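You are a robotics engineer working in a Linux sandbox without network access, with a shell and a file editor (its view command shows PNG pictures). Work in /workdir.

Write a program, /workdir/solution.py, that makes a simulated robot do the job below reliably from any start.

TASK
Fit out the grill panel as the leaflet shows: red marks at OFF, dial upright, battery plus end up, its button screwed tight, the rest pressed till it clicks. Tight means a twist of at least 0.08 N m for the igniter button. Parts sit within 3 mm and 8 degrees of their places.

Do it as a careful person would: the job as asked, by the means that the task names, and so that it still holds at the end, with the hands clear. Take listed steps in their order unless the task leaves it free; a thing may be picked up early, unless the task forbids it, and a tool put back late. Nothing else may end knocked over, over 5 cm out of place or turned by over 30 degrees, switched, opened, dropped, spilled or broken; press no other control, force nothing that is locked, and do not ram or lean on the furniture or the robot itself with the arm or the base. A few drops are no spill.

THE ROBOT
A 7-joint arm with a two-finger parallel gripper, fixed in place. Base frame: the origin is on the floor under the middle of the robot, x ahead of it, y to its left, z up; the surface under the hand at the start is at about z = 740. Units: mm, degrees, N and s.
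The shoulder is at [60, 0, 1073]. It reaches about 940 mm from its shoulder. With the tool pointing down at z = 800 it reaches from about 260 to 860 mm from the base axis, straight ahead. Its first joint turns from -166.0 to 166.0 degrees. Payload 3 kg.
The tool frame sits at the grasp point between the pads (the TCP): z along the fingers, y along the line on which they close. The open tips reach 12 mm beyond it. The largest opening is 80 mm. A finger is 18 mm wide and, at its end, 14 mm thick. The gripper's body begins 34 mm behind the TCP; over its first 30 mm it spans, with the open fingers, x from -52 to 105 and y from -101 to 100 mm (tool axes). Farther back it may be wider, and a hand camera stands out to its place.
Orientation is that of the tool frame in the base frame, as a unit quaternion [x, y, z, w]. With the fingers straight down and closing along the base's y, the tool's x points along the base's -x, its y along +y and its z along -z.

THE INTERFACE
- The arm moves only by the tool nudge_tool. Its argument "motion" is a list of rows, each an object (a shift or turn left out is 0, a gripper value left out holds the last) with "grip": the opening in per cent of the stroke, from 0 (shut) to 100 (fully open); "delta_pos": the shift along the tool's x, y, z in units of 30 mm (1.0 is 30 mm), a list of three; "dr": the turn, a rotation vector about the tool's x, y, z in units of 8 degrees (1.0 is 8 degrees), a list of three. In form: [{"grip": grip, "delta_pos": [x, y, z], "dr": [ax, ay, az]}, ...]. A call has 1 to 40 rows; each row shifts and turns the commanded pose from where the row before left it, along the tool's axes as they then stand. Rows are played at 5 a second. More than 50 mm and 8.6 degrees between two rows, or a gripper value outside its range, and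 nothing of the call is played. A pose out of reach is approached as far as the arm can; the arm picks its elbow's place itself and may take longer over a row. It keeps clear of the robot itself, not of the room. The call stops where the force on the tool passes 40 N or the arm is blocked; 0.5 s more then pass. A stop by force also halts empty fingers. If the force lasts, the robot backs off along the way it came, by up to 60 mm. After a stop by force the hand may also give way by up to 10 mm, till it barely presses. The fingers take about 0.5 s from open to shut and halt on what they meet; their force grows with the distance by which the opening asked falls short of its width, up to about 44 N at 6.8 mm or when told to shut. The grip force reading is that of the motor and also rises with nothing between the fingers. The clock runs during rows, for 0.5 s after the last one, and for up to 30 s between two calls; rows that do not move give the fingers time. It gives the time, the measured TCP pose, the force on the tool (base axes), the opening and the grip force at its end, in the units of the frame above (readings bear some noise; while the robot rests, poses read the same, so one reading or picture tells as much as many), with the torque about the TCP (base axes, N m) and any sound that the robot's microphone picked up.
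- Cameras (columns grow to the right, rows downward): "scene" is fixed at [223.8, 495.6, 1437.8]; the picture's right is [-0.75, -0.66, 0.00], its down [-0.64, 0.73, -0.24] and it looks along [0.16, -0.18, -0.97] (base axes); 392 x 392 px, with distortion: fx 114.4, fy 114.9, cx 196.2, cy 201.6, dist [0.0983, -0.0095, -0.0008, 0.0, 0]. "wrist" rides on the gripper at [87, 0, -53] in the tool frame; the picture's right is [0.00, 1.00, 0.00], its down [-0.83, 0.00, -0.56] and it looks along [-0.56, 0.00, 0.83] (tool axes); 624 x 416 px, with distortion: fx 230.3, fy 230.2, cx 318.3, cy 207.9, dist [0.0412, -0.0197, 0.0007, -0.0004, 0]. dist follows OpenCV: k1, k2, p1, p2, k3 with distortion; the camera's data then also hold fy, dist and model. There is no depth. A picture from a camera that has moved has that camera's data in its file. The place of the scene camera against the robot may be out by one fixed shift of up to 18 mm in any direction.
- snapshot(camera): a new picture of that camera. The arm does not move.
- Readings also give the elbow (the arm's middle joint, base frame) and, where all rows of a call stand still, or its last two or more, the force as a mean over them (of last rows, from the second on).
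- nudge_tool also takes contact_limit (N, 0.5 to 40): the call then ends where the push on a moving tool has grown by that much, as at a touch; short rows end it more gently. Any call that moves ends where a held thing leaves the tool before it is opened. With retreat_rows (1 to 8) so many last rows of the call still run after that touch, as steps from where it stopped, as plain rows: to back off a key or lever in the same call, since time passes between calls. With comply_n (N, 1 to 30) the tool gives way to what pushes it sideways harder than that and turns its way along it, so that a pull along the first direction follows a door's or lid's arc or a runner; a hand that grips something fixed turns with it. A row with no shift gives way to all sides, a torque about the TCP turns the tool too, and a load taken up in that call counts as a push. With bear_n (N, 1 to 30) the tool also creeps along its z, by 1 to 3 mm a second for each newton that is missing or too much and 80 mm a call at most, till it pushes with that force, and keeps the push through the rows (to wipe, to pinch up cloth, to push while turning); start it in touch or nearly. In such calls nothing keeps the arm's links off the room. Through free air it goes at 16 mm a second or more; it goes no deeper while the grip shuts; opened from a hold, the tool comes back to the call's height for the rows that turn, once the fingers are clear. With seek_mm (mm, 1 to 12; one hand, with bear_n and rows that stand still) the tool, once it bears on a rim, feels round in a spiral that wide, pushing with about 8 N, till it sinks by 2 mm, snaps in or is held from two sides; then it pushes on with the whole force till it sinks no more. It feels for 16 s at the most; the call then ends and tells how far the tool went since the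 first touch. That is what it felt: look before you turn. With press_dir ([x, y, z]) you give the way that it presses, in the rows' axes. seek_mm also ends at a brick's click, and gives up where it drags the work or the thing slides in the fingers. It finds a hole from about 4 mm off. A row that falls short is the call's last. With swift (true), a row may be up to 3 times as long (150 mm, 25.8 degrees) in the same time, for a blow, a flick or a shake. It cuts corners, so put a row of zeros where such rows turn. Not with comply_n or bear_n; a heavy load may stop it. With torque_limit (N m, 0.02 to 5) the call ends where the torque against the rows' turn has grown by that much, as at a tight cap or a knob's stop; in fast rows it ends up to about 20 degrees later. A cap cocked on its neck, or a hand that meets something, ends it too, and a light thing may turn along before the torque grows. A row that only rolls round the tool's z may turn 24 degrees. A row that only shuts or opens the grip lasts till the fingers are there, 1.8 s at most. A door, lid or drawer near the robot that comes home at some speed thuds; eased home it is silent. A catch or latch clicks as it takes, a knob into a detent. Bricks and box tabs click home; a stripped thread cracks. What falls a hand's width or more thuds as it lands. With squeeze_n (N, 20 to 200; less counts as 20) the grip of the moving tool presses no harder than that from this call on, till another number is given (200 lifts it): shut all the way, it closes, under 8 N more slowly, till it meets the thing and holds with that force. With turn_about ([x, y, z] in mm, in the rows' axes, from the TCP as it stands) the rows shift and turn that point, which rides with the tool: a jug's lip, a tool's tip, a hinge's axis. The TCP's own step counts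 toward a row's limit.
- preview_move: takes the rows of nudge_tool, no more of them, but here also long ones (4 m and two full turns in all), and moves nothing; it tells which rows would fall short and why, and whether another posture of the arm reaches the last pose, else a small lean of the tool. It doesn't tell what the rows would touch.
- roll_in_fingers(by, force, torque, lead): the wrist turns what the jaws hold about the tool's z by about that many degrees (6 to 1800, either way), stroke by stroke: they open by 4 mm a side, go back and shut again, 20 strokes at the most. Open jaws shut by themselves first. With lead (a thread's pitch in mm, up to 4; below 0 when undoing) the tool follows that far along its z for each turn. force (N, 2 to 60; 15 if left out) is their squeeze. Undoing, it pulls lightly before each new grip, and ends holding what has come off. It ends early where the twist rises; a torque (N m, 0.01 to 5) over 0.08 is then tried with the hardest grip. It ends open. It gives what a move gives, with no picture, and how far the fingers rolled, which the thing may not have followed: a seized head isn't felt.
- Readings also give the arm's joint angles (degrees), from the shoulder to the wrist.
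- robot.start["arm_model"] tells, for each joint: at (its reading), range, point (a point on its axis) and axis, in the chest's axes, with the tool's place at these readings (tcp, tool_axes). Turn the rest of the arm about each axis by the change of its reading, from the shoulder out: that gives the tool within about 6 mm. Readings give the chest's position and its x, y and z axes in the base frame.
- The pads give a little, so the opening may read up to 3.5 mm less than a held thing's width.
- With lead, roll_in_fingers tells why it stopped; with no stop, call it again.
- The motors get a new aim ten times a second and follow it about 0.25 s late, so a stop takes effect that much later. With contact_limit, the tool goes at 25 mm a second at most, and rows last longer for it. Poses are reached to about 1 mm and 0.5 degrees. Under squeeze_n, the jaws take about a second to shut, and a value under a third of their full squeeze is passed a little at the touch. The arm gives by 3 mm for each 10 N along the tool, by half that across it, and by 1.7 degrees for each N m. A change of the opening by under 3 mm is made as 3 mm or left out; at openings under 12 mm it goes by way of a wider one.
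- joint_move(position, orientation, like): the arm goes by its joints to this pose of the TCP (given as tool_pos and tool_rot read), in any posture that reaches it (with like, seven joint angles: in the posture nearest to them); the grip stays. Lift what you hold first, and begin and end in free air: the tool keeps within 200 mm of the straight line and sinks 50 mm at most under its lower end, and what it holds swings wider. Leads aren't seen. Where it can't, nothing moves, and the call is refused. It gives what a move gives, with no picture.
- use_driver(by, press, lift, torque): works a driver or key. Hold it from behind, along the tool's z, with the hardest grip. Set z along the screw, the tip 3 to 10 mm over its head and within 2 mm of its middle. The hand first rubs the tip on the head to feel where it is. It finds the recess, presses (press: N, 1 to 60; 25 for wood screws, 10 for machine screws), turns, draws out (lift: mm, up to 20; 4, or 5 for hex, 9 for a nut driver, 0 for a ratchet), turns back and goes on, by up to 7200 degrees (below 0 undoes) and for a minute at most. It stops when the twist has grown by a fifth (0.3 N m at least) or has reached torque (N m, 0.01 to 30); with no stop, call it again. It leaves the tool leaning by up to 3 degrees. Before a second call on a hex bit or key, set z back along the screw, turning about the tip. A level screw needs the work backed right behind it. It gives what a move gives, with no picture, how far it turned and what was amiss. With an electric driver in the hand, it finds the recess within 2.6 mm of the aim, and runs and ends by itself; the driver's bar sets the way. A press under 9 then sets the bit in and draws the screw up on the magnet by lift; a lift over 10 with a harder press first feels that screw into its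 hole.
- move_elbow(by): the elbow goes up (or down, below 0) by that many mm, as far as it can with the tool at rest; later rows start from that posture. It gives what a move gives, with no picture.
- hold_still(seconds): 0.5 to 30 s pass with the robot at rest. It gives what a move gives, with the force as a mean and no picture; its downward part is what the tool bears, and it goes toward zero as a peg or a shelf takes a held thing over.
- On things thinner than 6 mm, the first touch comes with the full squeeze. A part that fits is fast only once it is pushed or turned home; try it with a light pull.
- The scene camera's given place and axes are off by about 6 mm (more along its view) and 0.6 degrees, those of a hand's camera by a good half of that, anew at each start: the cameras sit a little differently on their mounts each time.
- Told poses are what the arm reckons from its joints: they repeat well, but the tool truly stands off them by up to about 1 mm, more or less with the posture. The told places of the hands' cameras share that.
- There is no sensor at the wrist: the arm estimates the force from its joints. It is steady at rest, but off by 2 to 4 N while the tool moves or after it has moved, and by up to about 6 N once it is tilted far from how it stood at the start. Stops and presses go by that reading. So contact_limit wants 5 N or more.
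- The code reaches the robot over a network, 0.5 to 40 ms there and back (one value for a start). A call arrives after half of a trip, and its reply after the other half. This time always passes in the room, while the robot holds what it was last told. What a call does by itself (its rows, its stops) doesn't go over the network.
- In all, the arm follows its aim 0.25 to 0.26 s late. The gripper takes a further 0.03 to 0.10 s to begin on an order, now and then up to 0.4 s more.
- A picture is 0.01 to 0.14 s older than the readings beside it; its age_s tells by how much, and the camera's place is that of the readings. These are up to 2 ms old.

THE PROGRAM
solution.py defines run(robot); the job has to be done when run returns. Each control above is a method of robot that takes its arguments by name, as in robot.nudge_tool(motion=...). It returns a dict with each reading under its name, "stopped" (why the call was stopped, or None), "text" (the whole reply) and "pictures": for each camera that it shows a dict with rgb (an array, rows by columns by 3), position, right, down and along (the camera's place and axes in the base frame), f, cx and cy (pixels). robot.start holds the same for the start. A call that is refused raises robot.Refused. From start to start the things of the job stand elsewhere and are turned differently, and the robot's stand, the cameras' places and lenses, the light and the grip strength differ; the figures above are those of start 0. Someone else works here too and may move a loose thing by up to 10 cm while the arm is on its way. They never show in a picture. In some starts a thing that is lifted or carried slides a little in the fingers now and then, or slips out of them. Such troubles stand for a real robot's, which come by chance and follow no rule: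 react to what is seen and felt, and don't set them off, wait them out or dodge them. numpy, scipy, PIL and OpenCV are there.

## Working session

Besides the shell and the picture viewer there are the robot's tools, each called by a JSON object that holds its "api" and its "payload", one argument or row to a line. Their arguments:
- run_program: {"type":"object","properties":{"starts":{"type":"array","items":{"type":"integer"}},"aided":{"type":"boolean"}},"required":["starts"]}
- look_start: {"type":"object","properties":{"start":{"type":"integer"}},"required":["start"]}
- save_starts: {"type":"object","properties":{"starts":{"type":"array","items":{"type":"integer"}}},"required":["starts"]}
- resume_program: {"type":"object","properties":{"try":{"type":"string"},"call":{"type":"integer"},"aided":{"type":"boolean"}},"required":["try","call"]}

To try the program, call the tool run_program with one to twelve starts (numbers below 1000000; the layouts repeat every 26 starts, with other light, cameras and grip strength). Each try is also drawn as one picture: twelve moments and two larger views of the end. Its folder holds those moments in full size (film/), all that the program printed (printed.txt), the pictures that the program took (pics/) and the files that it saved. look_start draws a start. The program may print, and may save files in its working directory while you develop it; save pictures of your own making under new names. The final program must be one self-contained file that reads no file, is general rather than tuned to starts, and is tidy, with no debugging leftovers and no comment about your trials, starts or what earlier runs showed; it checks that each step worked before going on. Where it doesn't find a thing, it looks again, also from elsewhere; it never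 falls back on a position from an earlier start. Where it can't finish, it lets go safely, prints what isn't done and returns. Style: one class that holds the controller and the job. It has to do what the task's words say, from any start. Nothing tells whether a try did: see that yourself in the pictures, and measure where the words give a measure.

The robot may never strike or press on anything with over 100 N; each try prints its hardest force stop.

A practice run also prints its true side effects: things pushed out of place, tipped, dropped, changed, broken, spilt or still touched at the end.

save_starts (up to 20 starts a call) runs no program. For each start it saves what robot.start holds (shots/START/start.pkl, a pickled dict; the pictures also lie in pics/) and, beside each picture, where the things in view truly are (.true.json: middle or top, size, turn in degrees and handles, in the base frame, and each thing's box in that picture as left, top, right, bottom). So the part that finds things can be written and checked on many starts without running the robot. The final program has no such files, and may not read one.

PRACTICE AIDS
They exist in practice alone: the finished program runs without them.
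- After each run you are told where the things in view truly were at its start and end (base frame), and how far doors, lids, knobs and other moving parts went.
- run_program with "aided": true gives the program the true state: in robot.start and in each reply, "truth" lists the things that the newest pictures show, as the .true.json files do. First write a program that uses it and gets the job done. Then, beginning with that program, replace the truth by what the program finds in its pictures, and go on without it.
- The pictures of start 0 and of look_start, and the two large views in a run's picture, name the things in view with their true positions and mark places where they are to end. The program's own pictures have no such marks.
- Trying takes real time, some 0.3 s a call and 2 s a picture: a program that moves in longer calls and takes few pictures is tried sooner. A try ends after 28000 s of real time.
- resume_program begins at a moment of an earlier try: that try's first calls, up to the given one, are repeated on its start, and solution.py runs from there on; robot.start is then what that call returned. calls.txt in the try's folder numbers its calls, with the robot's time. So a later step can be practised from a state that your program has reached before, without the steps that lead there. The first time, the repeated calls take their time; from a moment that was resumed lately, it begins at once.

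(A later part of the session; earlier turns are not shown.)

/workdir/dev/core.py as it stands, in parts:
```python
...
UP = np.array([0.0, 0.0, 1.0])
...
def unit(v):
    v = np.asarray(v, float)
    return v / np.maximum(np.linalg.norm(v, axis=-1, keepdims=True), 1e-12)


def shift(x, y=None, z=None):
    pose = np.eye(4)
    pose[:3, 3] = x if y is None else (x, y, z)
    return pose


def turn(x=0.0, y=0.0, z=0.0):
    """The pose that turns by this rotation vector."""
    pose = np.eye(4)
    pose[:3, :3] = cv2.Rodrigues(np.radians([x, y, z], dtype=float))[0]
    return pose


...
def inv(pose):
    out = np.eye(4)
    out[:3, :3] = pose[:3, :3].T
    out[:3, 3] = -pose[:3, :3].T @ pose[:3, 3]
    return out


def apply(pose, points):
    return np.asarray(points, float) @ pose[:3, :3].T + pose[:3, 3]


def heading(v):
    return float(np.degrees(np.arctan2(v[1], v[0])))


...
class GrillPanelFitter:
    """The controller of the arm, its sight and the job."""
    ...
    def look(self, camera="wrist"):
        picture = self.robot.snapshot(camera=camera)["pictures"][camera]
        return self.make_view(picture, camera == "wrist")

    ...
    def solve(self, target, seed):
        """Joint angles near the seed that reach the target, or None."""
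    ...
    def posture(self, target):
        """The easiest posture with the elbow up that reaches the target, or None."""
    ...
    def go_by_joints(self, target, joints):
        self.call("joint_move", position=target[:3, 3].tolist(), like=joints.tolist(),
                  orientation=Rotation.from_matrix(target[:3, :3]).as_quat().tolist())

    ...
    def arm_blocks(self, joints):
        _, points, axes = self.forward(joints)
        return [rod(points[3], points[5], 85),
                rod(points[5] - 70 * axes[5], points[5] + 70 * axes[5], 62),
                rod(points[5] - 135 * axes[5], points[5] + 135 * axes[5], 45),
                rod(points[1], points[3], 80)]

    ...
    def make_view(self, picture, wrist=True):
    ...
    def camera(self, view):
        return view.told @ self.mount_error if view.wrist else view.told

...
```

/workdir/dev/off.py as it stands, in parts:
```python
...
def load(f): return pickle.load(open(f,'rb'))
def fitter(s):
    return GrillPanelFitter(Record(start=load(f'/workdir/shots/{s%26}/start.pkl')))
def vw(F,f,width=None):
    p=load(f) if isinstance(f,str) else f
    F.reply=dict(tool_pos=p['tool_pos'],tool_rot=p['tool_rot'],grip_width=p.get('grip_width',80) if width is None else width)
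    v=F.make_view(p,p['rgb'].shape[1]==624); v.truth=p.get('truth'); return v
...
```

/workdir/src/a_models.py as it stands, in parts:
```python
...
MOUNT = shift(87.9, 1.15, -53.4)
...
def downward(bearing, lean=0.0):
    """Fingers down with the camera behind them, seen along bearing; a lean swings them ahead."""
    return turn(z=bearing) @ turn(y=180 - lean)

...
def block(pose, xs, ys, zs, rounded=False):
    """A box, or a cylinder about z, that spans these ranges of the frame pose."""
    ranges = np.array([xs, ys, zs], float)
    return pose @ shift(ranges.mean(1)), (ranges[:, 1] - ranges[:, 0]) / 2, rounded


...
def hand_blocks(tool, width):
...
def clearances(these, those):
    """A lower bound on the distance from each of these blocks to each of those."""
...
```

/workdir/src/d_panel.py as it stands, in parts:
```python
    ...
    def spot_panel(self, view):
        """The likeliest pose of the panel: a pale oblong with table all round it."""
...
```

```bash
cd /workdir; cat src/c_vision.py src/d_panel.py; cat dev/dbg.py dev/s1.py dev/off.py dev/build.sh dev/view.py
```

```text
    # ------------------------------------------------------------- cameras

    def make_view(self, picture, wrist=True):
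        told = np.eye(4)
        axes = np.array([picture["right"], picture["down"], picture["along"]], float).T
        told[:3, :3] = Rotation.from_matrix(axes).as_matrix()
        told[:3, 3] = picture["position"]
        lens = np.array([[picture["f"], 0, picture["cx"]],
                         [0, picture.get("fy", picture["f"]), picture["cy"]], [0, 0, 1.0]])
        return Record(rgb=np.asarray(picture["rgb"], np.float32), told=told, lens=lens, wrist=wrist,
                      dist=np.array(picture.get("dist", np.zeros(5)), float),
                      tool=self.tool, width=self.width, odds=None)

    def camera(self, view):
        return view.told @ self.mount_error if view.wrist else view.told

    @staticmethod
    def project(view, points):
        """Pixels of points given in the camera's frame."""
        xy = points[..., :2] / np.maximum(points[..., 2:], 5.0)
        x, y = xy[..., 0], xy[..., 1]
        k1, k2, p1, p2, k3 = view.dist
        r2 = np.minimum(x * x + y * y, 3.5 if view.wrist else 7.0)
        gain = 1 + r2 * (k1 + r2 * (k2 + r2 * k3))
        u = x * gain + 2 * p1 * x * y + p2 * (r2 + 2 * x * x)
        v = y * gain + 2 * p2 * x * y + p1 * (r2 + 2 * y * y)
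        return np.stack([u * view.lens[0, 0] + view.lens[0, 2], v * view.lens[1, 1] + view.lens[1, 2]], -1)

    def pixels(self, view, points):
        return self.project(view, apply(inv(self.camera(view)), points))

    def on_plane(self, view, pixels, z):
        """Where the rays through these pixels meet the level z."""
        flat = cv2.undistortPoints(np.asarray(pixels, float).reshape(-1, 1, 2), view.lens, view.dist)[:, 0]
        camera = self.camera(view)
        rays = np.c_[flat, np.ones(len(flat))] @ camera[:3, :3].T
        return camera[:3, 3] + rays * ((z - camera[2, 3]) / np.minimum(rays[:, 2:], -1e-3))

    @staticmethod
    def sample(image, pixels):
        pixels = pixels.astype(np.float32)
        return cv2.remap(image, pixels[..., 0], pixels[..., 1], cv2.INTER_LINEAR, borderMode=cv2.BORDER_REPLICATE)

    def draw(self, view, canvas, solids, local, origin=(0, 0), scale=1, first=None):
        """Paint a body's colours; local is its pose in the camera's frame.

        With first, each solid's number (counted from there) goes into the bits above the colour.
        """
        eye = inv(local)[2, 3]
        depth = [max(s.low - eye, eye - s.high, 0) - 1e-3 * (s.low == s.high) for s in solids]
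        pixels = self.project(view, apply(local, np.vstack([s.corners for s in solids])))
        pixels = np.rint(((pixels - origin + 0.5) * scale - 0.5) * 16).astype(np.int32)
        ends = np.cumsum([0] + [len(s.corners) for s in solids])
        for k in np.argsort(np.negative(depth), kind="stable"):
            solid, corners = solids[k], pixels[ends[k]:ends[k + 1]]
            number, half = 0 if first is None else (first + int(k)) * 16, len(solid.outline)
            if solid.low < solid.high:
                cv2.fillConvexPoly(canvas, cv2.convexHull(corners), number + solid.side, shift=4)
                if eye < solid.low and solid.bottom != solid.side:
                    cv2.fillConvexPoly(canvas, corners[:half], number + solid.bottom, shift=4)
            if eye > solid.high and (solid.top != solid.side or solid.low == solid.high):
                cv2.fillConvexPoly(canvas, corners[half:], number + solid.top, shift=4)

    def fingers(self, view):
        """The fingers as bodies in the base frame, for a wrist picture."""
        if not view.wrist:
            return []
        return [(finger_shape(view.width, side), view.tool @ turn(y=90)) for side in (1, -1)]

    def render(self, view, bodies, scale=1, numbered=False):
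        """Colours of the bodies, each painted over those before it."""
        height, width = view.rgb.shape[:2]
        canvas = np.zeros((height * scale, width * scale), np.int32)
        to_camera, count = inv(self.camera(view)), 1
        for solids, pose in bodies:
            self.draw(view, canvas, solids, to_camera @ pose, scale=scale, first=count if numbered else None)
            count += len(solids)
        return canvas

    # ------------------------------------------------------- fitting edges

    @staticmethod
    def outline(solid, eye, spacing):
        """Points and directions of the edges of a solid that stand out, seen from eye."""
        count = len(solid.outline)
        low, high = solid.corners[:count], solid.corners[count:]
        facing = np.einsum("ij,ij->i", solid.normals, eye[:2] - solid.outline) > 0
        if solid.low == solid.high:
            spans = [(high, np.roll(high, -1, 0), np.full(count, eye[2] > solid.high))]
        else:
            above, below = eye[2] > solid.high, eye[2] < solid.low
            spans = [(high, np.roll(high, -1, 0), (facing != above) | facing & (solid.top != solid.side)),
                     (low, np.roll(low, -1, 0), (facing != below) | facing & (solid.bottom != solid.side)),
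                     (low, high, facing != np.roll(facing, 1))]
        start = np.vstack([a[seen] for a, _, seen in spans])
        step = np.vstack([(b - a)[seen] for a, b, seen in spans])
        pieces = np.ceil(np.linalg.norm(step, axis=1) / spacing).astype(int)
        edge = np.repeat(np.arange(len(step)), pieces)
        share = (np.arange(len(edge)) - (np.cumsum(pieces) - pieces)[edge] + 0.5) / pieces[edge]
        return start[edge] + step[edge] * share[:, None], unit(step)[edge]

    def find_edges(self, view, body, behind, before, reach):
        """Match the visible edges of a body with edges in the picture, up to reach pixels away."""
        solids, pose = body
        local = inv(self.camera(view)) @ pose
        eye = inv(local)[:3, 3]
        canvas = self.render(view, behind + [body] + before, scale=2, numbered=True)
        spacing = 2.0 * np.linalg.norm(eye - solids[0].corners.mean(0)) / view.lens[0, 0]
        found = [self.outline(solid, eye, spacing) for solid in solids]
        number = 1 + sum(len(s) for s, _ in behind) + np.repeat(np.arange(len(found)), [len(p) for p, _ in found])
        points, along = (np.vstack(column) for column in zip(*found))
        at = self.project(view, apply(local, points))
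        along = unit(self.project(view, apply(local, points + 0.1 * along)) - at)
        across = np.c_[along[:, 1], -along[:, 0]]
        size = np.array(view.rgb.shape[1::-1])
        keep = np.all((at > reach + 3) & (at < size - reach - 4), 1) & (apply(local, points)[:, 2] > 30)
        points, number, at, along, across = (a[keep] for a in (points, number, at, along, across))
        left, right = (canvas[tuple(np.rint((at + side * across) * 2 + 0.5).astype(int).T[::-1])]
                       for side in (-1.1, 1.1))
        trust = EDGE_TRUST[left % 16, right % 16] * ((left // 16 == number) | (right // 16 == number))
        keep = trust > 0
        points, at, along, across, trust = (a[keep] for a in (points, at, along, across, trust))
        left, right = left[keep] % 16, right[keep] % 16
        if not len(points):
            return Record(points=points, at=at, across=across, weight=trust, trust=trust)

        steps = np.arange(-reach - 1, reach + 1.01, 0.5)
        line = at[:, None] + steps[:, None] * across[:, None]
        profile = sum(self.sample(view.rgb, line + d * along[:, None]) for d in (-1, 0, 1)) / 3
        slope = profile[:, 2:] - profile[:, :-2]
        strength = np.linalg.norm(slope, axis=2)
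        for a, b in set(zip(left, right)):
            if a not in SHINY and b not in SHINY:
                pair = (left == a) & (right == b)
                way = unit(self.usual_colour(view, b) - self.usual_colour(view, a))
                strength[pair] = slope[pair] @ way
        steps = steps[1:-1]
        best = 1 + np.argmax((strength * np.exp(-0.5 * (steps / reach) ** 2))[:, 1:-1], 1)
        a, b, c = (strength[np.arange(len(best)), best + d] for d in (-1, 0, 1))
        offset = steps[best] + 0.25 * np.clip((a - c) / np.minimum(a - 2 * b + c, -1e-6), -2, 2)
        contrast = b / (profile.mean((1, 2)) + 30)
        weight = trust * np.clip((contrast - 0.02) / 0.1, 0, 1) * (b >= 0.9 * np.maximum(a, c))
        return Record(points=points, at=at + offset[:, None] * across, across=across, weight=weight, trust=trust)

    def misfit(self, view, edges, local):
        """How far, in pixels, the matched edges lie from those of the body at this pose."""
        return np.einsum("ij,ij->i", self.project(view, apply(local, edges.points)) - edges.at, edges.across)

    @staticmethod
    def robust(misfit, weight, scale):
        return weight * np.sign(misfit) * scale * np.sqrt(np.log1p((misfit / scale) ** 2))

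    def fit_edges(self, views, solids, pose_of, spread, behind=(), before=None, reaches=(4, 2, 1.5)):
        """Fit pose_of(numbers) to the pictures; spread is how far each number may be from 0.

        Gives the pose and the share of the body's edges that were found in their place.
        """
        numbers, share = np.zeros(len(spread)), 0.0
        for reach in reaches:
            matched = [(view, inv(self.camera(view)), self.find_edges(
                view, (solids, pose_of(numbers)), list(behind),
                self.fingers(view) if before is None else before, reach)) for view in views]

            def misfits(x):
                pose = pose_of(x)
                return np.concatenate([self.misfit(v, e, to_camera @ pose) for v, to_camera, e in matched])

            weight = np.concatenate([e.weight for _, _, e in matched])
            trust = np.concatenate([e.trust for _, _, e in matched])
            numbers = least_squares(lambda x: np.r_[self.robust(misfits(x), weight, reach / 3), x / spread],
                                    numbers, x_scale=spread, max_nfev=15).x
            share = (weight * (np.abs(misfits(numbers)) < 0.8)).sum() / max(trust.sum(), 10)
        return pose_of(numbers), share

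    # ------------------------------------------------------------- colours

    def plan_view(self, view, image, frame, xs, ys):
        """The image as seen from above, on the plane of frame, and where it shows that plane."""
        grid = np.stack(np.broadcast_arrays(xs[None, :], ys[:, None], 0.0), -1)
        local = apply(inv(self.camera(view)) @ frame, grid)
        at = self.project(view, local)
        size = np.array(view.rgb.shape[1::-1])
        seen = (np.all((at > 0) & (at < size - 1), -1) & (local[..., 2] > 0.45 * np.linalg.norm(local, axis=-1)))
        return self.sample(image, at), seen

    @staticmethod
    def tones(rgb):
        """Log ratios of red to green and of green to blue, and log brightness."""
        log = np.log(rgb + 6.0)
        return np.stack([log[..., 0] - log[..., 1], log[..., 1] - log[..., 2], np.log(rgb.mean(-1) + 6.0)], -1)

    def table_tone(self, view):
        """The tones of the table in this picture: the commonest brown."""
        tones = self.tones(cv2.blur(view.rgb, (3, 3))[::3, ::3].reshape(-1, 3))
        brown = tones[(np.abs(tones[:, 0] - 0.3) < 0.2) & (np.abs(tones[:, 1] - 0.25) < 0.17) & (tones[:, 2] > 3.6)]
        if len(brown) < 300:
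            return np.array([0.28, 0.25, 4.7])
        middle = np.median(brown, 0)
        for _ in range(4):
            near = np.argsort(np.abs(brown - middle)[:, :2].sum(1))[:len(brown) // 2]
            middle = np.median(brown[near], 0)
        return middle

    def usual_colour(self, view, colour):
        return np.array(COLOURS[colour], float)

    # ----------------------------------------------------------- the panel

    def spot_panel(self, view):
        """The likeliest pose of the panel: a pale oblong with table all round it."""
        tones = self.tones(view.rgb) - self.table_tone(view)
        cool = np.clip((-0.22 - tones[..., 0] - tones[..., 1]) / 0.08, -1, 1)
        maps = np.dstack([np.where(tones[..., 2] > -0.8, cool, -1), -cool]).astype(np.float32)
        maps[self.render(view, self.fingers(view)) > 0] = 0
        cell, best = 5.0, (-1.0, None)
        xs, ys = np.arange(-600, 600, cell), np.arange(200, 950, cell)
        inner, outer = (tuple(int(s / cell) // 2 * 2 + 1 for s in np.array(PANEL_SIZE[:2]) + more) for more in (0, 50))
        for bearing in np.arange(-180, 180, 2.5):
            frame = shift(*self.shoulder[:2], self.table_z + PANEL_SIZE[2]) @ turn(z=bearing)
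            plan, seen = self.plan_view(view, maps, frame, xs, ys)
            inside, around = (cv2.boxFilter(plan * seen[..., None], -1, size, normalize=False,
                                            borderType=cv2.BORDER_CONSTANT) for size in (inner, outer))
            score = (inside[..., 0] / np.prod(inner) + (around - inside)[..., 1] / (np.prod(outer) - np.prod(inner))) / 2
            score[:, np.abs(xs) > 400] = -1
            row, column = np.unravel_index(np.argmax(score), score.shape)
            if score[row, column] > best[0]:
                best = (float(score[row, column]), frame @ shift(xs[column], ys[row], 0))
        return best



import pickle as _pickle
_look = GrillPanelFitter.look
def _saving_look(self, camera="wrist"):
    r = self.robot.snapshot(camera=camera)
    p = dict(r["pictures"][camera])
    self._n = getattr(self, "_n", 0) + 1
    p.update(tool_pos=self.reply["tool_pos"], tool_rot=self.reply["tool_rot"], grip_width=self.width, truth=r.get("truth"),
             mount=self.mount_error, panel=self.panel, table_z=self.table_z, joints=self.reply["joint angles"])
    self._truth = r.get("truth")
    _pickle.dump(p, open("v%03d.pkl" % self._n, "wb"))
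    print("   [pic %d t=%.0f]" % (self._n, self.reply["time"]))
    return self.make_view(p, camera == "wrist")
GrillPanelFitter.look = _saving_look
np.set_printoptions(precision=2, suppress=True, linewidth=160)
def _obst(self):
    o=[block(np.eye(4),(-2000,2000),(-2000,2000),(600,740)), block(shift(self.robot.start['pictures']['scene']['position']),(-50,50),(-50,50),(-40,200))]
    if self.panel is not None:
        P=self.panel
        o+=[block(P,(-900,900),(-400,500),(-60,35)),block(P@shift(0,150,-60)@turn(x=54),(-230,230),(0,340),(-200,10)),block(P,(-900,900),(370,500),(-60,330))]
    return o
GrillPanelFitter.obstacles=_obst
GrillPanelFitter.load=lambda self:[]
GrillPanelFitter.arm_blocks0=GrillPanelFitter.arm_blocks
def run(robot):
    F=GrillPanelFitter(robot)
    sc,P=F.spot_panel(F.make_view(robot.start['pictures']['scene'],False)); print('scene',sc,P[:3,3])
    if sc<0.55:
        F.travel(shift(460,0,1000)@downward(0,-14))
        sc,P=F.spot_panel(F.look('scene')); print('scene',sc,P[:3,3])
    F.panel=P
    b=heading(P[:3,1])
    def lk(u,v,z,d,ch):
        try:
            r=F.look_at(apply(F.panel,[u,v,z]),d,[(b+x,y) for x,y in ch]); print(u,v,d,r is not None,F.joints)
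            return r
        except Exception as e: print('EXC',u,v,repr(e))
    v=lk(0,0,0,290,[(0,75),(0,65),(0,56)])
    sc,P=F.spot_panel(v); print('wrist',sc,P[:3,3],heading(P[:3,1])); F.panel=P; b=heading(P[:3,1])
    lk(0,0,0,170,[(0,70),(0,60)])
    lk(-100,0,0,150,[(-80,60),(-60,60)])
    lk(130,0,0,150,[(80,60),(60,60)])
    lk(20,0,0,200,[(180,75),(170,85),(150,75)])
    F.open_to(0)
    for u in (370,0,-370):
        lk(u,-60,-60,360,[(180,90),(160,90),(-160,90),(140,90),(0,80),(0,70),(0,60)])
    F.open_to(80)
    lk(-300,200,0,420,[(20,45),(30,40)])
    lk(300,200,0,420,[(-20,45),(-30,40)])
import sys,glob,pickle,time,json; sys.path.insert(0,'/workdir/dev')
from core import *
np.set_printoptions(precision=2,suppress=True,linewidth=160)
def load(f): return pickle.load(open(f,'rb'))
def fitter(s):
    return GrillPanelFitter(Record(start=load(f'/workdir/shots/{s%26}/start.pkl')))
def vw(F,f,width=None):
    p=load(f) if isinstance(f,str) else f
    F.reply=dict(tool_pos=p['tool_pos'],tool_rot=p['tool_rot'],grip_width=p.get('grip_width',80) if width is None else width)
    v=F.make_view(p,p['rgb'].shape[1]==624); v.truth=p.get('truth'); return v
def overlay(F,v,bodies,sc=2,crop=None):
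    lab=F.render(v,bodies,scale=sc)
    im=cv2.resize(v.rgb,None,fx=sc,fy=sc,interpolation=cv2.INTER_CUBIC).clip(0,255).astype(np.uint8)
    e=np.zeros(lab.shape,bool); e[1:]|=lab[1:]!=lab[:-1]; e[:,1:]|=lab[:,1:]!=lab[:,:-1]
    im[e]=(im[e]*0.4+np.array([0,153,0])).astype(np.uint8)
    if crop is not None:
        x,y,r=[int(c*sc) for c in crop]; im=np.pad(im,((r,r),(r,r),(0,0)))[y:y+2*r,x:x+2*r]
    return im
def sheet(ims,cols,f='/tmp/a.png'):
    h=max(i.shape[0] for i in ims);w=max(i.shape[1] for i in ims)
    W=np.zeros((h*((len(ims)+cols-1)//cols),w*cols,3),np.uint8)
    for k,i in enumerate(ims): W[k//cols*h:k//cols*h+i.shape[0],k%cols*w:k%cols*w+i.shape[1]]=i
    cv2.imwrite(f,W[...,::-1])
#!/bin/bash
cd /workdir
cat src/*.py > dev/core.py
if [ -n "$1" ]; then cat dev/core.py "$@" > solution.py; fi
import sys
from PIL import Image
# view.py out cols scale rot files...
out,cols,sc,rot=sys.argv[1],int(sys.argv[2]),float(sys.argv[3]),int(sys.argv[4])
ims=[]
for f in sys.argv[5:]:
    crop=None
    if '@' in f: f,c=f.split('@'); crop=tuple(map(int,c.split(',')))
    if f.endswith('.pkl'):
        import pickle; im=Image.fromarray(pickle.load(open(f,'rb'))['rgb'])
    else: im=Image.open(f).convert('RGB')
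    if crop: im=im.crop(crop)
    im=im.rotate(rot,expand=True)
    ims.append(im.resize((int(im.width*sc),int(im.height*sc)),Image.BICUBIC))
w=max(i.width for i in ims);h=max(i.height for i in ims)
W=Image.new('RGB',(w*cols,h*((len(ims)+cols-1)//cols)))
for k,i in enumerate(ims): W.paste(i,((k%cols)*w,(k//cols)*h))
W.save(out)
```

```bash
cd /workdir; cat runs/010_start5/printed.txt | tail -20; ls runs/010_start5; cat > /tmp/t1.py <<'E'
exec(open('/workdir/dev/off.py').read())
src=open('/workdir/dev/s1.py').read().split('def run')[0]; exec(src)
F=fitter(5)
print(F.arm)
sc,P=F.spot_panel(F.make_view(F.robot.start['pictures']['scene'],False)); print(sc,P)
F.panel=P
b=heading(P[:3,1])
ob=F.obstacles()
for st in (75,65,56):
    tool=downward(b,56-st)
    tool=shift(P[:3,3]-apply(tool@MOUNT,[0,0,290]))@tool
    print(tool)
    print(clearances(hand_blocks(tool,80),ob).min(0))
    j=F.posture(tool); print(j)
    if j is not None: print(clearances(F.arm_blocks(j),ob))
E
python3 /tmp/t1.py
```

```text
scene 0.9212911332487498 [395.88 505.48 800.  ]
0 0 290 False [ 27.2 -19.1   1.7 141.1   0.8  57.8  28.5]
Traceback (most recent call last):
  File "solution.py", line 696, in run
    sc,P=F.spot_panel(v); print('wrist',sc,P[:3,3],heading(P[:3,1])); F.panel=P; b=heading(P[:3,1])
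         ~~~~~~~~~~~~^^^
  File "solution.py", line 638, in spot_panel
    tones = self.tones(view.rgb) - self.table_tone(view)
                       ^^^^^^^^
AttributeError: 'NoneType' object has no attribute 'rgb'
film
film.png
pics
printed.txt
solution.py
namespace(at=array([ 27.17, -19.07,   1.72, 141.14,   0.75,  57.85,  28.46]), limits=array([[-164.,  164.],
       [ -99.,   99.],
       [-164.,  164.],
       [   6.,  174.],
       [-164.,  164.],
       [ -33.,  179.],
       [-209.,  119.]]), points=array([[  60. ,   -0.1, 1072.9],
       [  60. ,   -0.1, 1072.9],
       [ -31.9,  -47.3, 1371.6],
       [  36.3,   -9.5, 1398.5],
       [ 360.5,  167.2, 1264.5],
       [ 360.5,  167.2, 1264.5],
       [ 438. ,  209.2, 1157.6]]), axes=array([[ 0.  ,  0.  ,  1.  ],
       [-0.46,  0.89,  0.  ],
       [-0.29, -0.15,  0.95],
       [-0.48,  0.88, -0.01],
       [ 0.75,  0.4 , -0.53],
       [-0.48,  0.88,  0.  ],
       [ 0.  ,  0.  , -1.  ]]), home=array([[  -1. ,    0. ,    0. ,  438.1],
       [   0. ,    1. ,    0. ,  209.4],
       [  -0. ,    0. ,   -1. , 1057.6],
       [   0. ,    0. ,    0. ,    1. ]]))
0.9212911332487498 [[  0.71   0.71   0.   395.88]
 [ -0.71   0.71   0.   505.48]
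 [  0.     0.     1.   800.  ]
 [  0.     0.     0.     1.  ]]
[[  -0.67   -0.71   -0.23  390.09]
 [  -0.67    0.71   -0.23  498.06]
 [   0.33    0.     -0.95 1001.01]
 [   0.      0.      0.      1.  ]]
[246.73 104.   151.73 232.3  264.68]
[54.99 23.55  0.47 94.04  3.23 81.14  9.42]
[[403.1   -4.43 308.1  383.29 383.7 ]
 [419.39  23.94 324.39 343.72 321.98]
 [432.9  -18.48 337.9  350.34 328.72]
 [283.46 214.98 219.8  698.65 702.85]]
[[ -0.7   -0.71  -0.11 365.5 ]
 [ -0.7    0.71  -0.11 473.48]
 [  0.16   0.    -0.99 996.33]
 [  0.     0.     0.     1.  ]]
[243.07  66.96 148.07 268.22 336.09]
[ 56.4   11.86   0.27 112.86   1.95  64.11  10.67]
[[395.86 -15.52 300.86 444.2  440.86]
 [410.34  -0.2  315.34 396.08 393.42]
 [425.45 -25.83 330.45 402.12 398.24]
 [297.23 256.01 202.23 725.68 762.17]]
[[ -0.71  -0.71   0.   344.17]
 [ -0.71   0.71   0.   452.15]
 [ -0.     0.    -1.   987.02]
 [  0.     0.     0.     1.  ]]
[235.02  19.37 140.02 297.41 389.27]
[ 57.86   3.55   0.   127.37  -0.    49.08  12.85]
[[379.55  14.91 284.55 488.62 498.67]
 [392.04  -3.34 297.04 434.18 454.09]
 [409.04  -1.64 314.04 439.2  456.2 ]
 [307.95 290.41 212.95 721.52 821.7 ]]
```

```bash
cd /workdir; python3 - <<'E'
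import pickle,json,numpy as np
np.set_printoptions(precision=0,suppress=True)
for s in range(26):
    st=pickle.load(open(f'shots/{s}/start.pkl','rb'))
    import glob
    t=json.load(open(glob.glob(f'shots/{s}/pics/*scene.true.json')[0]))
    if s==0: print(json.dumps(t)[:3000])
    print(s,np.array(st['pictures']['scene']['position']),np.array(st['tool_pos']))
E
```

```text
{"time_s": 0.0, "things": [{"name": "knob bezel", "centre": [278.0, 439.0, 747.0], "size": [55.0, 55.0, 15.0], "yaw": 169.0, "tilt": 0, "foot_top_z": [740.0, 755.0], "box": [191, 213, 200, 222]}, {"name": "knob bezel", "centre": [122.0, 592.0, 747.0], "size": [55.0, 55.0, 15.0], "yaw": -31.0, "tilt": 0, "foot_top_z": [740.0, 755.0], "box": [193, 253, 203, 265]}, {"name": "knob bezel", "centre": [354.0, 743.0, 747.0], "size": [55.0, 55.0, 15.0], "yaw": -119.0, "tilt": 0, "foot_top_z": [740.0, 755.0], "box": [142, 246, 153, 257]}, {"name": "burner knob", "centre": [271.0, 708.0, 754.0], "size": [38.0, 38.0, 28.0], "yaw": 23.0, "tilt": 0, "foot_top_z": [740.0, 768.0], "box": [159, 253, 168, 262]}, {"name": "burner knob", "centre": [264.0, 816.0, 754.0], "size": [38.0, 38.0, 28.0], "yaw": -124.0, "tilt": 0, "foot_top_z": [740.0, 768.0], "box": [143, 270, 153, 282]}, {"name": "burner knob", "centre": [99.0, 750.0, 754.0], "size": [38.0, 38.0, 28.0], "yaw": -159.0, "tilt": 0, "foot_top_z": [740.0, 768.0], "box": [176, 284, 185, 297]}, {"name": "grill thermometer", "centre": [679.0, 295.0, 763.0], "size": [50.0, 50.0, 46.0], "yaw": -96.0, "tilt": 0, "foot_top_z": [740.0, 786.0], "box": [159, 154, 167, 162]}, {"name": "igniter housing", "centre": [395.0, 361.0, 754.0], "size": [31.0, 31.0, 52.0], "yaw": -26.0, "tilt": 83, "foot_top_z": [736.0, 773.0], "box": [186, 191, 193, 199]}, {"name": "igniter button",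 "centre": [760.0, 147.0, 754.0], "size": [28.0, 28.0, 27.0], "yaw": -99.0, "tilt": 0, "foot_top_z": [740.0, 767.0], "box": [169, 136, 173, 142]}, {"name": "blue rocker", "centre": [535.0, 174.0, 751.0], "size": [24.0, 31.0, 30.0], "yaw": -117.0, "tilt": 81, "foot_top_z": [737.0, 766.0], "box": [190, 159, 195, 165]}, {"name": "red rocker", "centre": [589.0, 258.0, 751.0], "size": [24.0, 31.0, 30.0], "yaw": 47.0, "tilt": 81, "foot_top_z": [737.0, 766.0], "box": [176, 162, 181, 168]}]}
0 [ 224.  496. 1438.] [ 461.  102. 1018.]
1 [  60.  486. 1285.] [ 434. -251. 1050.]
2 [  60.  640. 1442.] [ 492.  201. 1081.]
3 [ 224.  493. 1438.] [ 447.   57. 1088.]
4 [ 398.  640. 1439.] [ 438.  188. 1013.]
5 [ 223.  500. 1277.] [ 438.  210. 1058.]
6 [ 393.  636. 1443.] [ 342. -344. 1055.]
7 [ 230. -490. 1442.] [ 384.  169. 1075.]
8 [ 401.  643. 1438.] [ 389.  363. 1070.]
9 [  59.  645. 1440.] [ 383.  254. 1037.]
10 [ 229.  647. 1439.] [ 340.  345. 1110.]
11 [ 234. -485. 1448.] [ 377.  148. 1086.]
12 [ 222.  495. 1438.] [ 400.   93. 1107.]
13 [ 400. -643. 1438.] [ 184. -354. 1112.]
14 [ 402.  644. 1438.] [ 360.  386. 1062.]
15 [ 230.  485. 1286.] [ 424. -236. 1011.]
16 [  66.  640. 1286.] [ 401. -272. 1080.]
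17 [  63.  489. 1444.] [ 426. -279. 1040.]
18 [ 410.  636. 1285.] [ 353.  332. 1108.]
19 [  62.  501. 1440.] [ 399.  275. 1106.]
20 [  67. -644. 1285.] [ 373. -307. 1069.]
21 [ 229. -480. 1292.] [ 454.  283. 1056.]
22 [ 394.  498. 1438.] [ 123.  508. 1086.]
23 [ 231.  634. 1288.] [ 503. -162. 1064.]
24 [ 401. -482. 1446.] [  52.  548. 1100.]
25 [  59.  642. 1280.] [  75.  451. 1013.]
```

View /workdir/runs/010_start5/film.png

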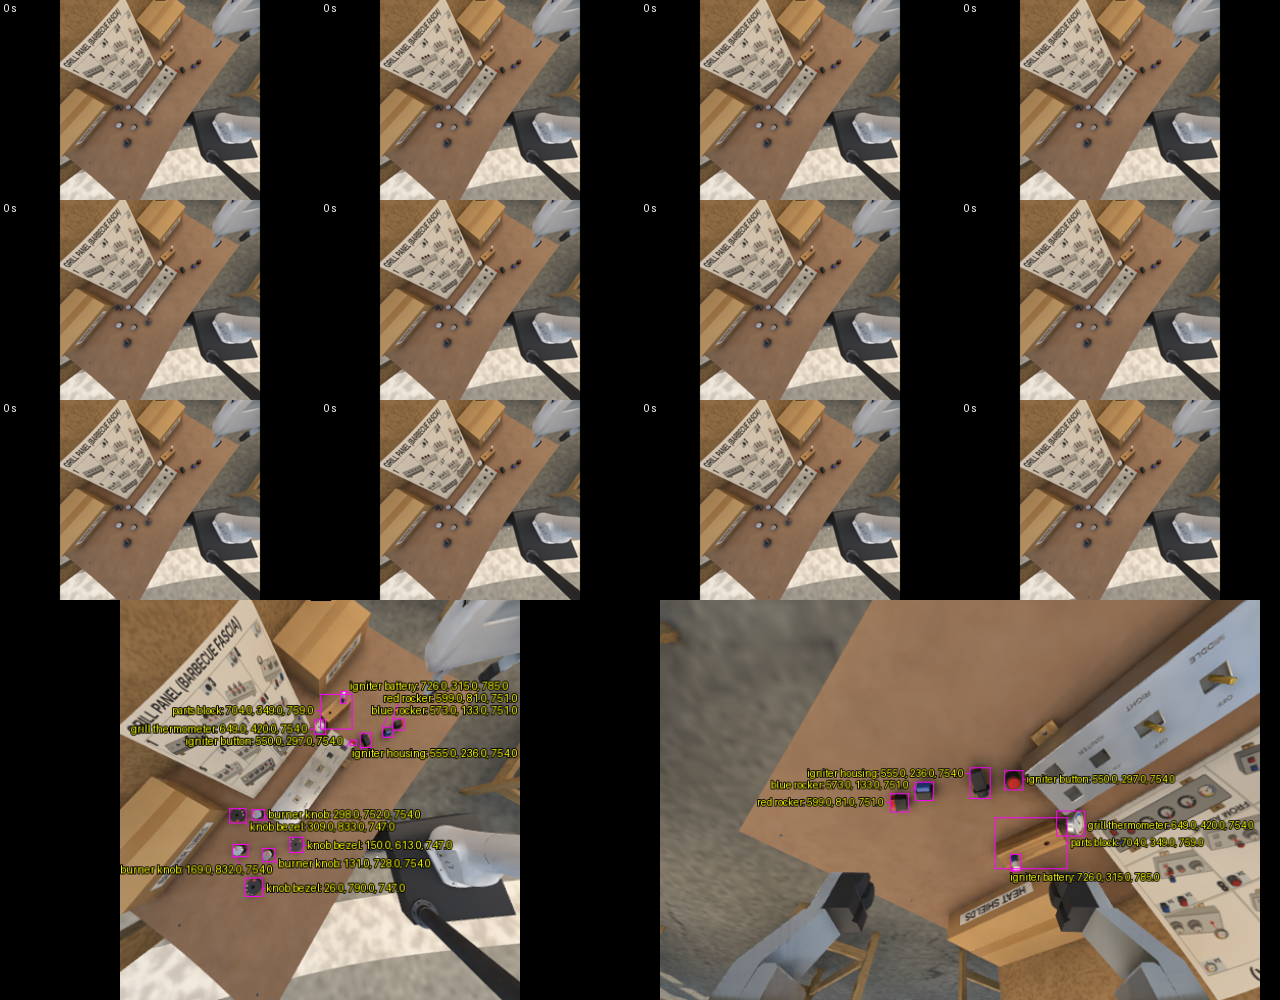

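```bash
cd /workdir; sed -n '1,/^def run/p' dev/s1.py | head -n -1 > dev/stub.py; cat > dev/s2.py <<'E'
def run(robot):
    F=GrillPanelFitter(robot)
    C=np.array(robot.start['pictures']['scene']['position']); print(C)
    # look at the scene camera from the side
    def pose_for(eye,at):
        z=unit(at-eye); x=unit(np.cross(z,UP)); y=np.cross(z,x)
        cam=shift(eye); cam[:3,:3]=np.c_[x,y,z]
        for r in (180,0,90,-90):
            t=cam@turn(z=r)@inv(MOUNT)
            for seed in ([0,0,0,110,0,90,0],[0,0,0,110,90,90,0],[0,0,0,110,-90,90,0],[0,0,0,110,90,90,-90],[0,0,0,110,-90,90,-90]):
                j=F.solve(t,np.array(seed,float))
                if j is not None: return t,j
    for eye in ([560,150,1250],[650,250,1150]):
        r=pose_for(np.array(eye,float),C+[-60,-60,0]); print(r and r[1])
        if r: F.go_by_joints(*r); print(F.reply['stopped']); F.look()
    print(robot.start['text'][:3000])
E
dev/build.sh dev/dbg.py dev/stub.py dev/s2.py
```

```text
(no output)
```

{"api": "run_program", "payload": {
  "starts": [5]
}}

```text
start 5: the program ran to its end; ended at 6 s after 4 calls; force stops 0; side effects: none; picture: runs/011_start5/film.png
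truly, at the start (base frame, mm): knob bezel middle [150.0, 613.0, 747.0], turned -152.0 degrees; knob bezel middle [26.0, 790.0, 747.0], turned -104.0 degrees; knob bezel middle [309.0, 833.0, 747.0], turned 91.0 degrees; igniter battery middle [726.0, 315.0, 785.0], turned -57.0 degrees; burner knob middle [131.0, 728.0, 754.0], turned -104.0 degrees; burner knob middle [169.0, 832.0, 754.0], turned -66.0 degrees; burner knob middle [298.0, 752.0, 754.0], turned -37.0 degrees; grill thermometer middle [649.0, 420.0, 754.0], turned 19.0 degrees; igniter housing middle [555.0, 236.0, 754.0], turned -160.0 degrees; igniter button middle [550.0, 297.0, 754.0], turned -50.0 degrees; blue rocker middle [573.0, 133.0, 751.0], turned 2.0 degrees; red rocker middle [599.0, 81.0, 751.0], turned 87.0 degrees; parts block middle [704.0, 349.0, 759.0], turned -57.0 degrees
truly, at the end (base frame, mm): knob bezel middle [150.0, 613.0, 747.0], turned -152.0 degrees; knob bezel middle [26.0, 790.0, 747.0], turned -104.0 degrees; knob bezel middle [309.0, 833.0, 747.0], turned 91.0 degrees; igniter battery middle [726.0, 315.0, 785.0], turned -57.0 degrees; burner knob middle [131.0, 728.0, 754.0], turned -104.0 degrees; burner knob middle [169.0, 832.0, 754.0], turned -66.0 degrees; burner knob middle [298.0, 752.0, 754.0], turned -37.0 degrees; grill thermometer middle [649.0, 420.0, 754.0], turned 19.0 degrees; igniter housing middle [555.0, 236.0, 754.0], turned -160.0 degrees; igniter button middle [550.0, 297.0, 754.0], turned -50.0 degrees; blue rocker middle [573.0, 133.0, 751.0], turned 2.0 degrees; red rocker middle [599.0, 81.0, 751.0], turned 87.0 degrees
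[ 222.8  499.5 1277.4]
[   9.42    7.67   -3.81   84.37   47.42  128.51 -121.82]
None
   [pic 1 t=4]
[   7.84   47.7    10.27   41.07   51.8   140.39 -113.47]
None
   [pic 2 t=6]
time: 0.0
tool_pos: [438.1, 209.6, 1057.9]
tool_rot: [0.001, 1.0, 0.001, 0.0]
force: [0.0, 0.0, 0.0]
ft_torque: [0.0, 0.0, 0.0]
grip_width: 80.0
grip_force: 0.1
joint angles: [27.2, -19.1, 1.7, 141.1, 0.8, 57.8, 28.5]
elbow: [36.0, -8.8, 1399.0]
chest position: [-0.0, -0.1, 1072.9]
chest axes: [[1.0, -0.0002, 0.0], [0.0002, 1.0, 0.0], [0.0, 0.0, 1.0]]
```

```bash
cd /workdir; python3 dev/view.py /tmp/a.png 2 1 0 runs/011_start5/v001.pkl runs/011_start5/v002.pkl
```

```text
(no output)
```

View /tmp/a.png

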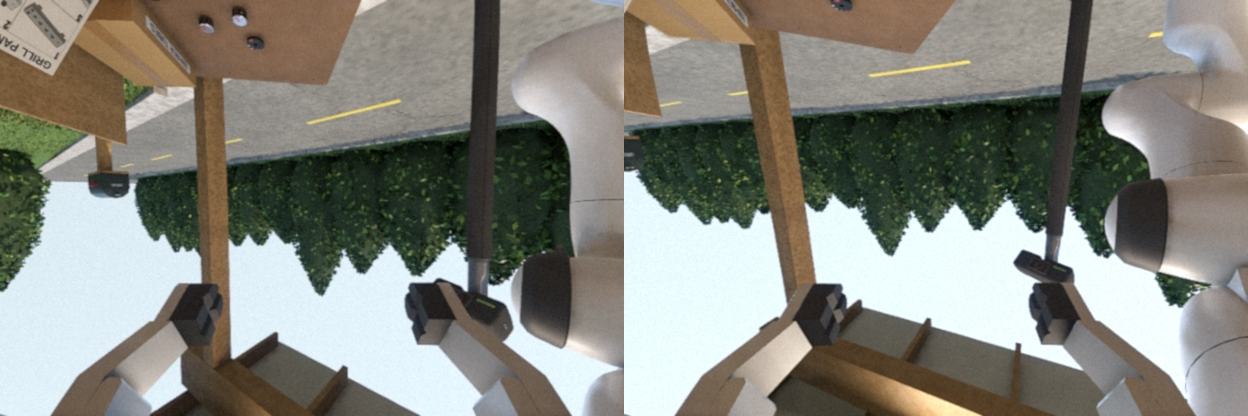

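```bash
cd /workdir; cat > /tmp/t1.py <<'E'
exec(open('/workdir/dev/off.py').read())
F=fitter(5)
A=[];b=[]
def tri(obs):
    A=[];b=[]
    for f,px in obs:
        v=vw(F,f); c=F.camera(v)
        x=cv2.undistortPoints(np.array([[px]],float),v.lens,v.dist)[0,0]; d=unit(c[:3,:3]@[*x,1])
        M=np.eye(3)-np.outer(d,d); A.append(M); b.append(M@c[:3,3])
    return np.linalg.lstsq(np.vstack(A),np.concatenate(b),rcond=None)[0]
print(tri([('runs/011_start5/v001.pkl',(479,260)),('runs/011_start5/v002.pkl',(1055-624,236))]))
print(tri([('runs/011_start5/v001.pkl',(488,302)),('runs/011_start5/v002.pkl',(1060-624,269))]))
print(tri([('runs/011_start5/v001.pkl',(207,80)),('runs/011_start5/v002.pkl',(765-624,38))]))
E
python3 /tmp/t1.py
```

```text
[-143.98  165.31 1417.69]
[ -82.17  146.28 1497.85]
[  18.41 1130.54  779.94]
```

```bash
cd /workdir; python3 - <<'E'
s=open('dev/s1.py').read()
s=s.replace(", block(shift(self.robot.start['pictures']['scene']['position']),(-50,50),(-50,50),(-40,200))","")
open('dev/s1.py','w').write(s)
E
sed -n '1,/^def run/p' dev/s1.py | head -n -1 > dev/stub.py; dev/build.sh dev/dbg.py dev/s1.py
```

```text
(no output)
```

{"api": "run_program", "payload": {
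  "starts": [5],
  "aided": true
}}

```text
start 5: the program ran to its end; ended at 42 s after 28 calls; force stops 0; side effects: none; picture: runs/012_start5/film.png
truly, at the start (base frame, mm): knob bezel middle [150.0, 613.0, 747.0], turned -152.0 degrees; knob bezel middle [26.0, 790.0, 747.0], turned -104.0 degrees; knob bezel middle [309.0, 833.0, 747.0], turned 91.0 degrees; igniter battery middle [726.0, 315.0, 785.0], turned -57.0 degrees; burner knob middle [131.0, 728.0, 754.0], turned -104.0 degrees; burner knob middle [169.0, 832.0, 754.0], turned -66.0 degrees; burner knob middle [298.0, 752.0, 754.0], turned -37.0 degrees; grill thermometer middle [649.0, 420.0, 754.0], turned 19.0 degrees; igniter housing middle [555.0, 236.0, 754.0], turned -160.0 degrees; igniter button middle [550.0, 297.0, 754.0], turned -50.0 degrees; blue rocker middle [573.0, 133.0, 751.0], turned 2.0 degrees; red rocker middle [599.0, 81.0, 751.0], turned 87.0 degrees; parts block middle [704.0, 349.0, 759.0], turned -57.0 degrees
truly, at the end (base frame, mm): knob bezel middle [150.0, 613.0, 747.0], turned -152.0 degrees; knob bezel middle [26.0, 790.0, 747.0], turned -104.0 degrees; knob bezel middle [309.0, 833.0, 747.0], turned 91.0 degrees; igniter battery middle [726.0, 315.0, 785.0], turned -57.0 degrees; burner knob middle [131.0, 728.0, 754.0], turned -104.0 degrees; burner knob middle [169.0, 832.0, 754.0], turned -66.0 degrees; burner knob middle [298.0, 752.0, 754.0], turned -37.0 degrees; grill thermometer middle [649.0, 420.0, 754.0], turned 19.0 degrees; igniter housing middle [555.0, 236.0, 754.0], turned -160.0 degrees; igniter button middle [550.0, 297.0, 754.0], turned -50.0 degrees; blue rocker middle [573.0, 133.0, 751.0], turned 2.0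 degrees; red rocker middle [599.0, 81.0, 751.0], turned 87.0 degrees; parts block middle [704.0, 349.0, 759.0], turned -57.0 degrees; leaflet middle [588.0, 687.0, 873.0], turned -45.0 degrees
scene 0.9212911332487498 [395.88 505.48 800.  ]
   [pic 1 t=6]
0 0 290 True [54.6 23.3  0.9 94.3  3.2 80.9  9.3]
wrist 0.8980134487947116 [399.41 501.95 800.  ] 45.00000000000001
   [pic 2 t=8]
0 0 170 True [54.  32.4  1.1 97.9  1.8 63.7  8.9]
   [pic 3 t=12]
-100 0 150 True [ 65.5  28.8  -2.2 110.    7.7  40.6  92.6]
   [pic 4 t=19]
130 0 150 True [ 42.4  24.8   2.8 116.3  -8.2  40.  -73.4]
   [pic 5 t=23]
20 0 200 True [  51.8   14.8    1.8  131.8  -13.9   15.  -158.7]
   [pic 6 t=27]
370 -60 360 True [  51.4   -2.7  -29.8  145.9   16.8    2.6 -200.4]
   [pic 7 t=31]
0 -60 360 True [  47.    -9.2    6.4  151.1  -42.3    5.9 -130.4]
   [pic 8 t=34]
-370 -60 360 True [  97.2   20.3   -5.   107.8  -42.    35.5 -100.6]
   [pic 9 t=39]
-300 200 420 True [76.  21.1 -1.1 94.4 -1.9 53.6 11.2]
   [pic 10 t=42]
300 200 420 True [ 34.7   7.   -0.2 114.3  -2.6  47.8  11. ]
```

```bash
cd /workdir; python3 dev/view.py /tmp/a.png 3 0.85 180 runs/012_start5/v0*.pkl; cat runs/012_start5/calls.txt | cut -c1-150 | head -40
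```

```text
1 3.5 s joint_move
2 5.7 s joint_move
3 5.7 s snapshot
4 8.0 s joint_move
5 8.1 s snapshot
6 11.1 s joint_move
7 12.1 s nudge_tool
8 12.1 s snapshot
9 13.5 s nudge_tool
10 18.2 s joint_move
11 19.1 s nudge_tool
12 19.2 s snapshot
13 22.4 s joint_move
14 23.3 s nudge_tool
15 23.4 s snapshot
16 24.7 s nudge_tool
17 27.4 s joint_move
18 27.5 s snapshot
19 30.9 s joint_move
20 30.9 s snapshot
21 32.5 s joint_move
22 33.9 s joint_move
23 34.0 s snapshot
24 35.1 s nudge_tool
25 38.7 s joint_move
26 38.8 s snapshot
27 41.7 s joint_move
28 41.7 s snapshot
```

View /tmp/a.png

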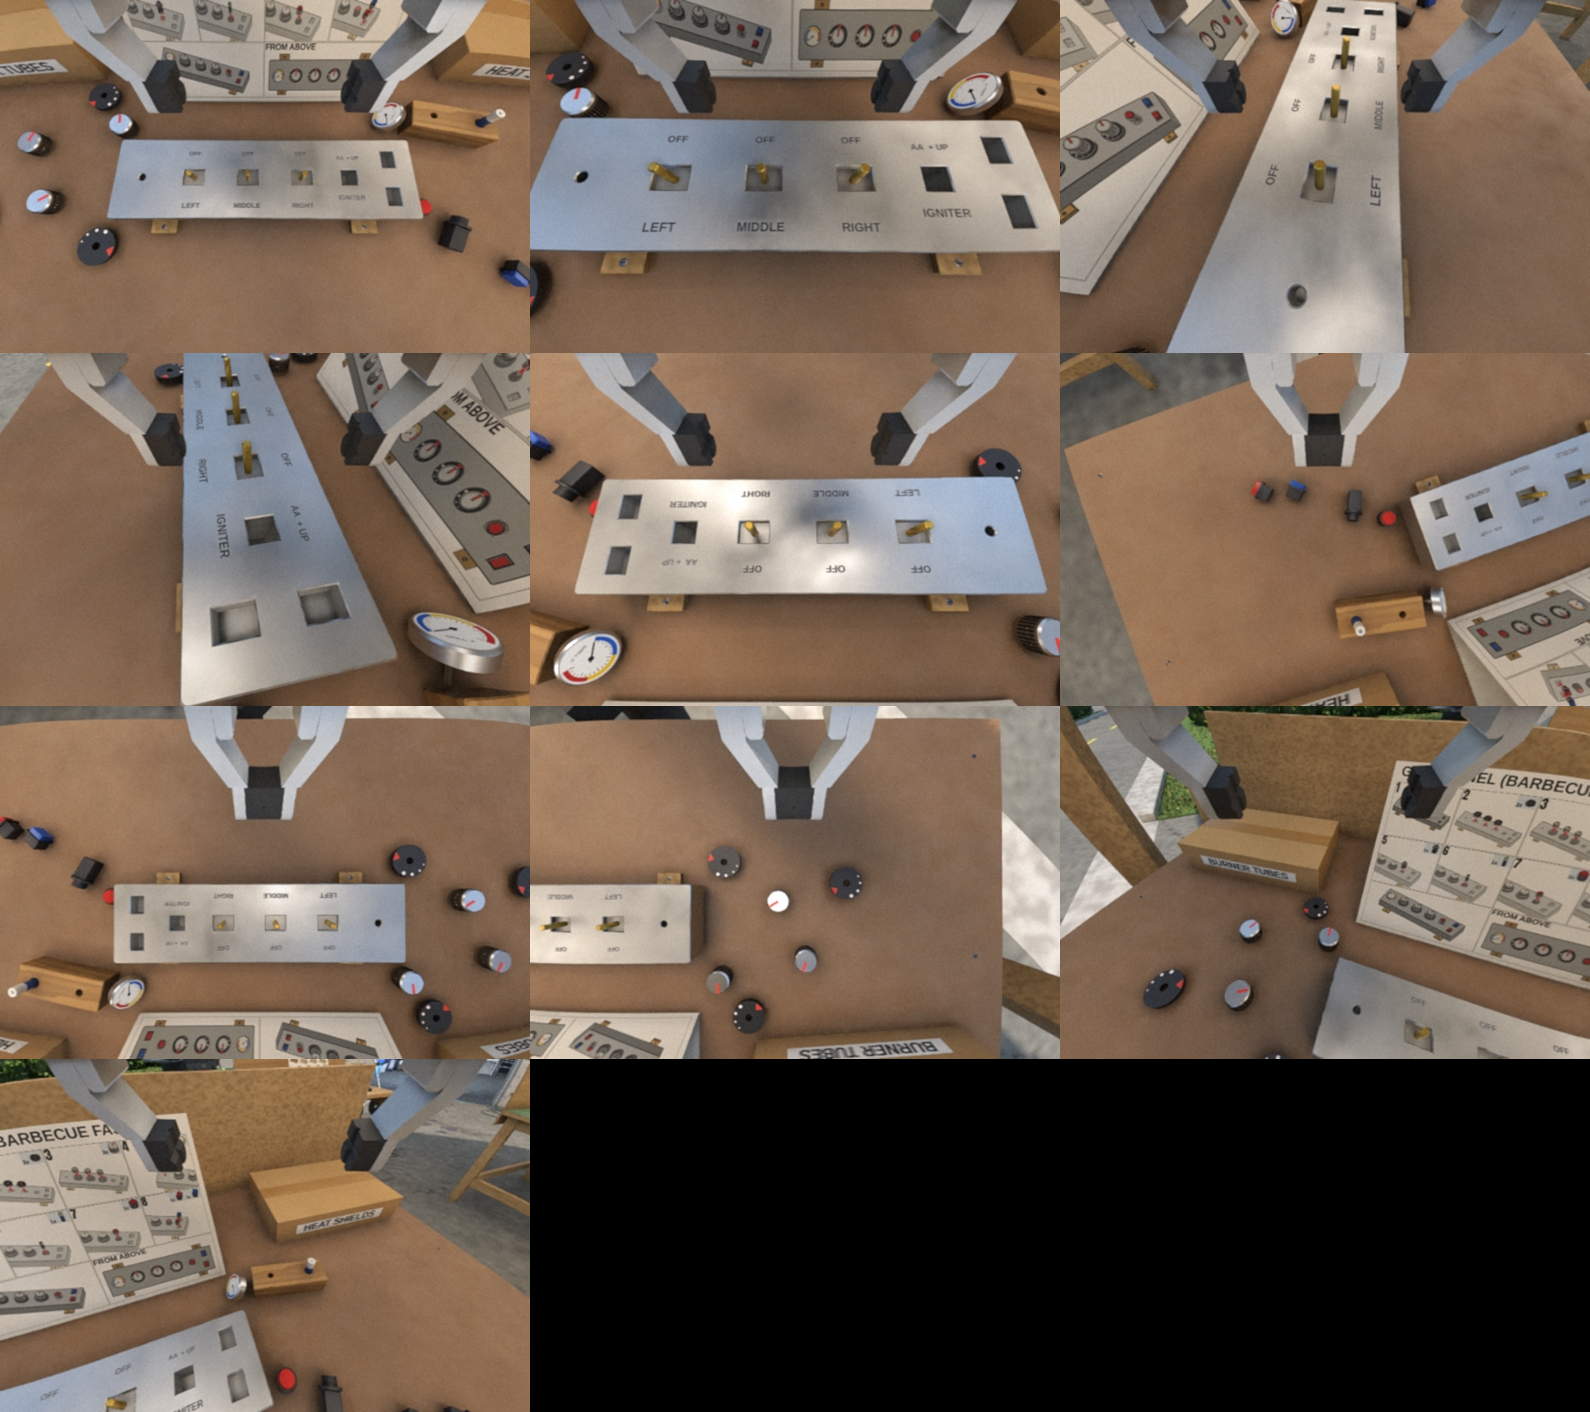

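```bash
cd /workdir; r=runs/012_start5; python3 dev/view.py /tmp/a.png 2 4 180 $r/v004.pkl@260,50,460,240 $r/v003.pkl@240,40,440,230 $r/v002.pkl@20,130,220,290 $r/v002.pkl@210,130,410,290
```

```text
(no output)
```

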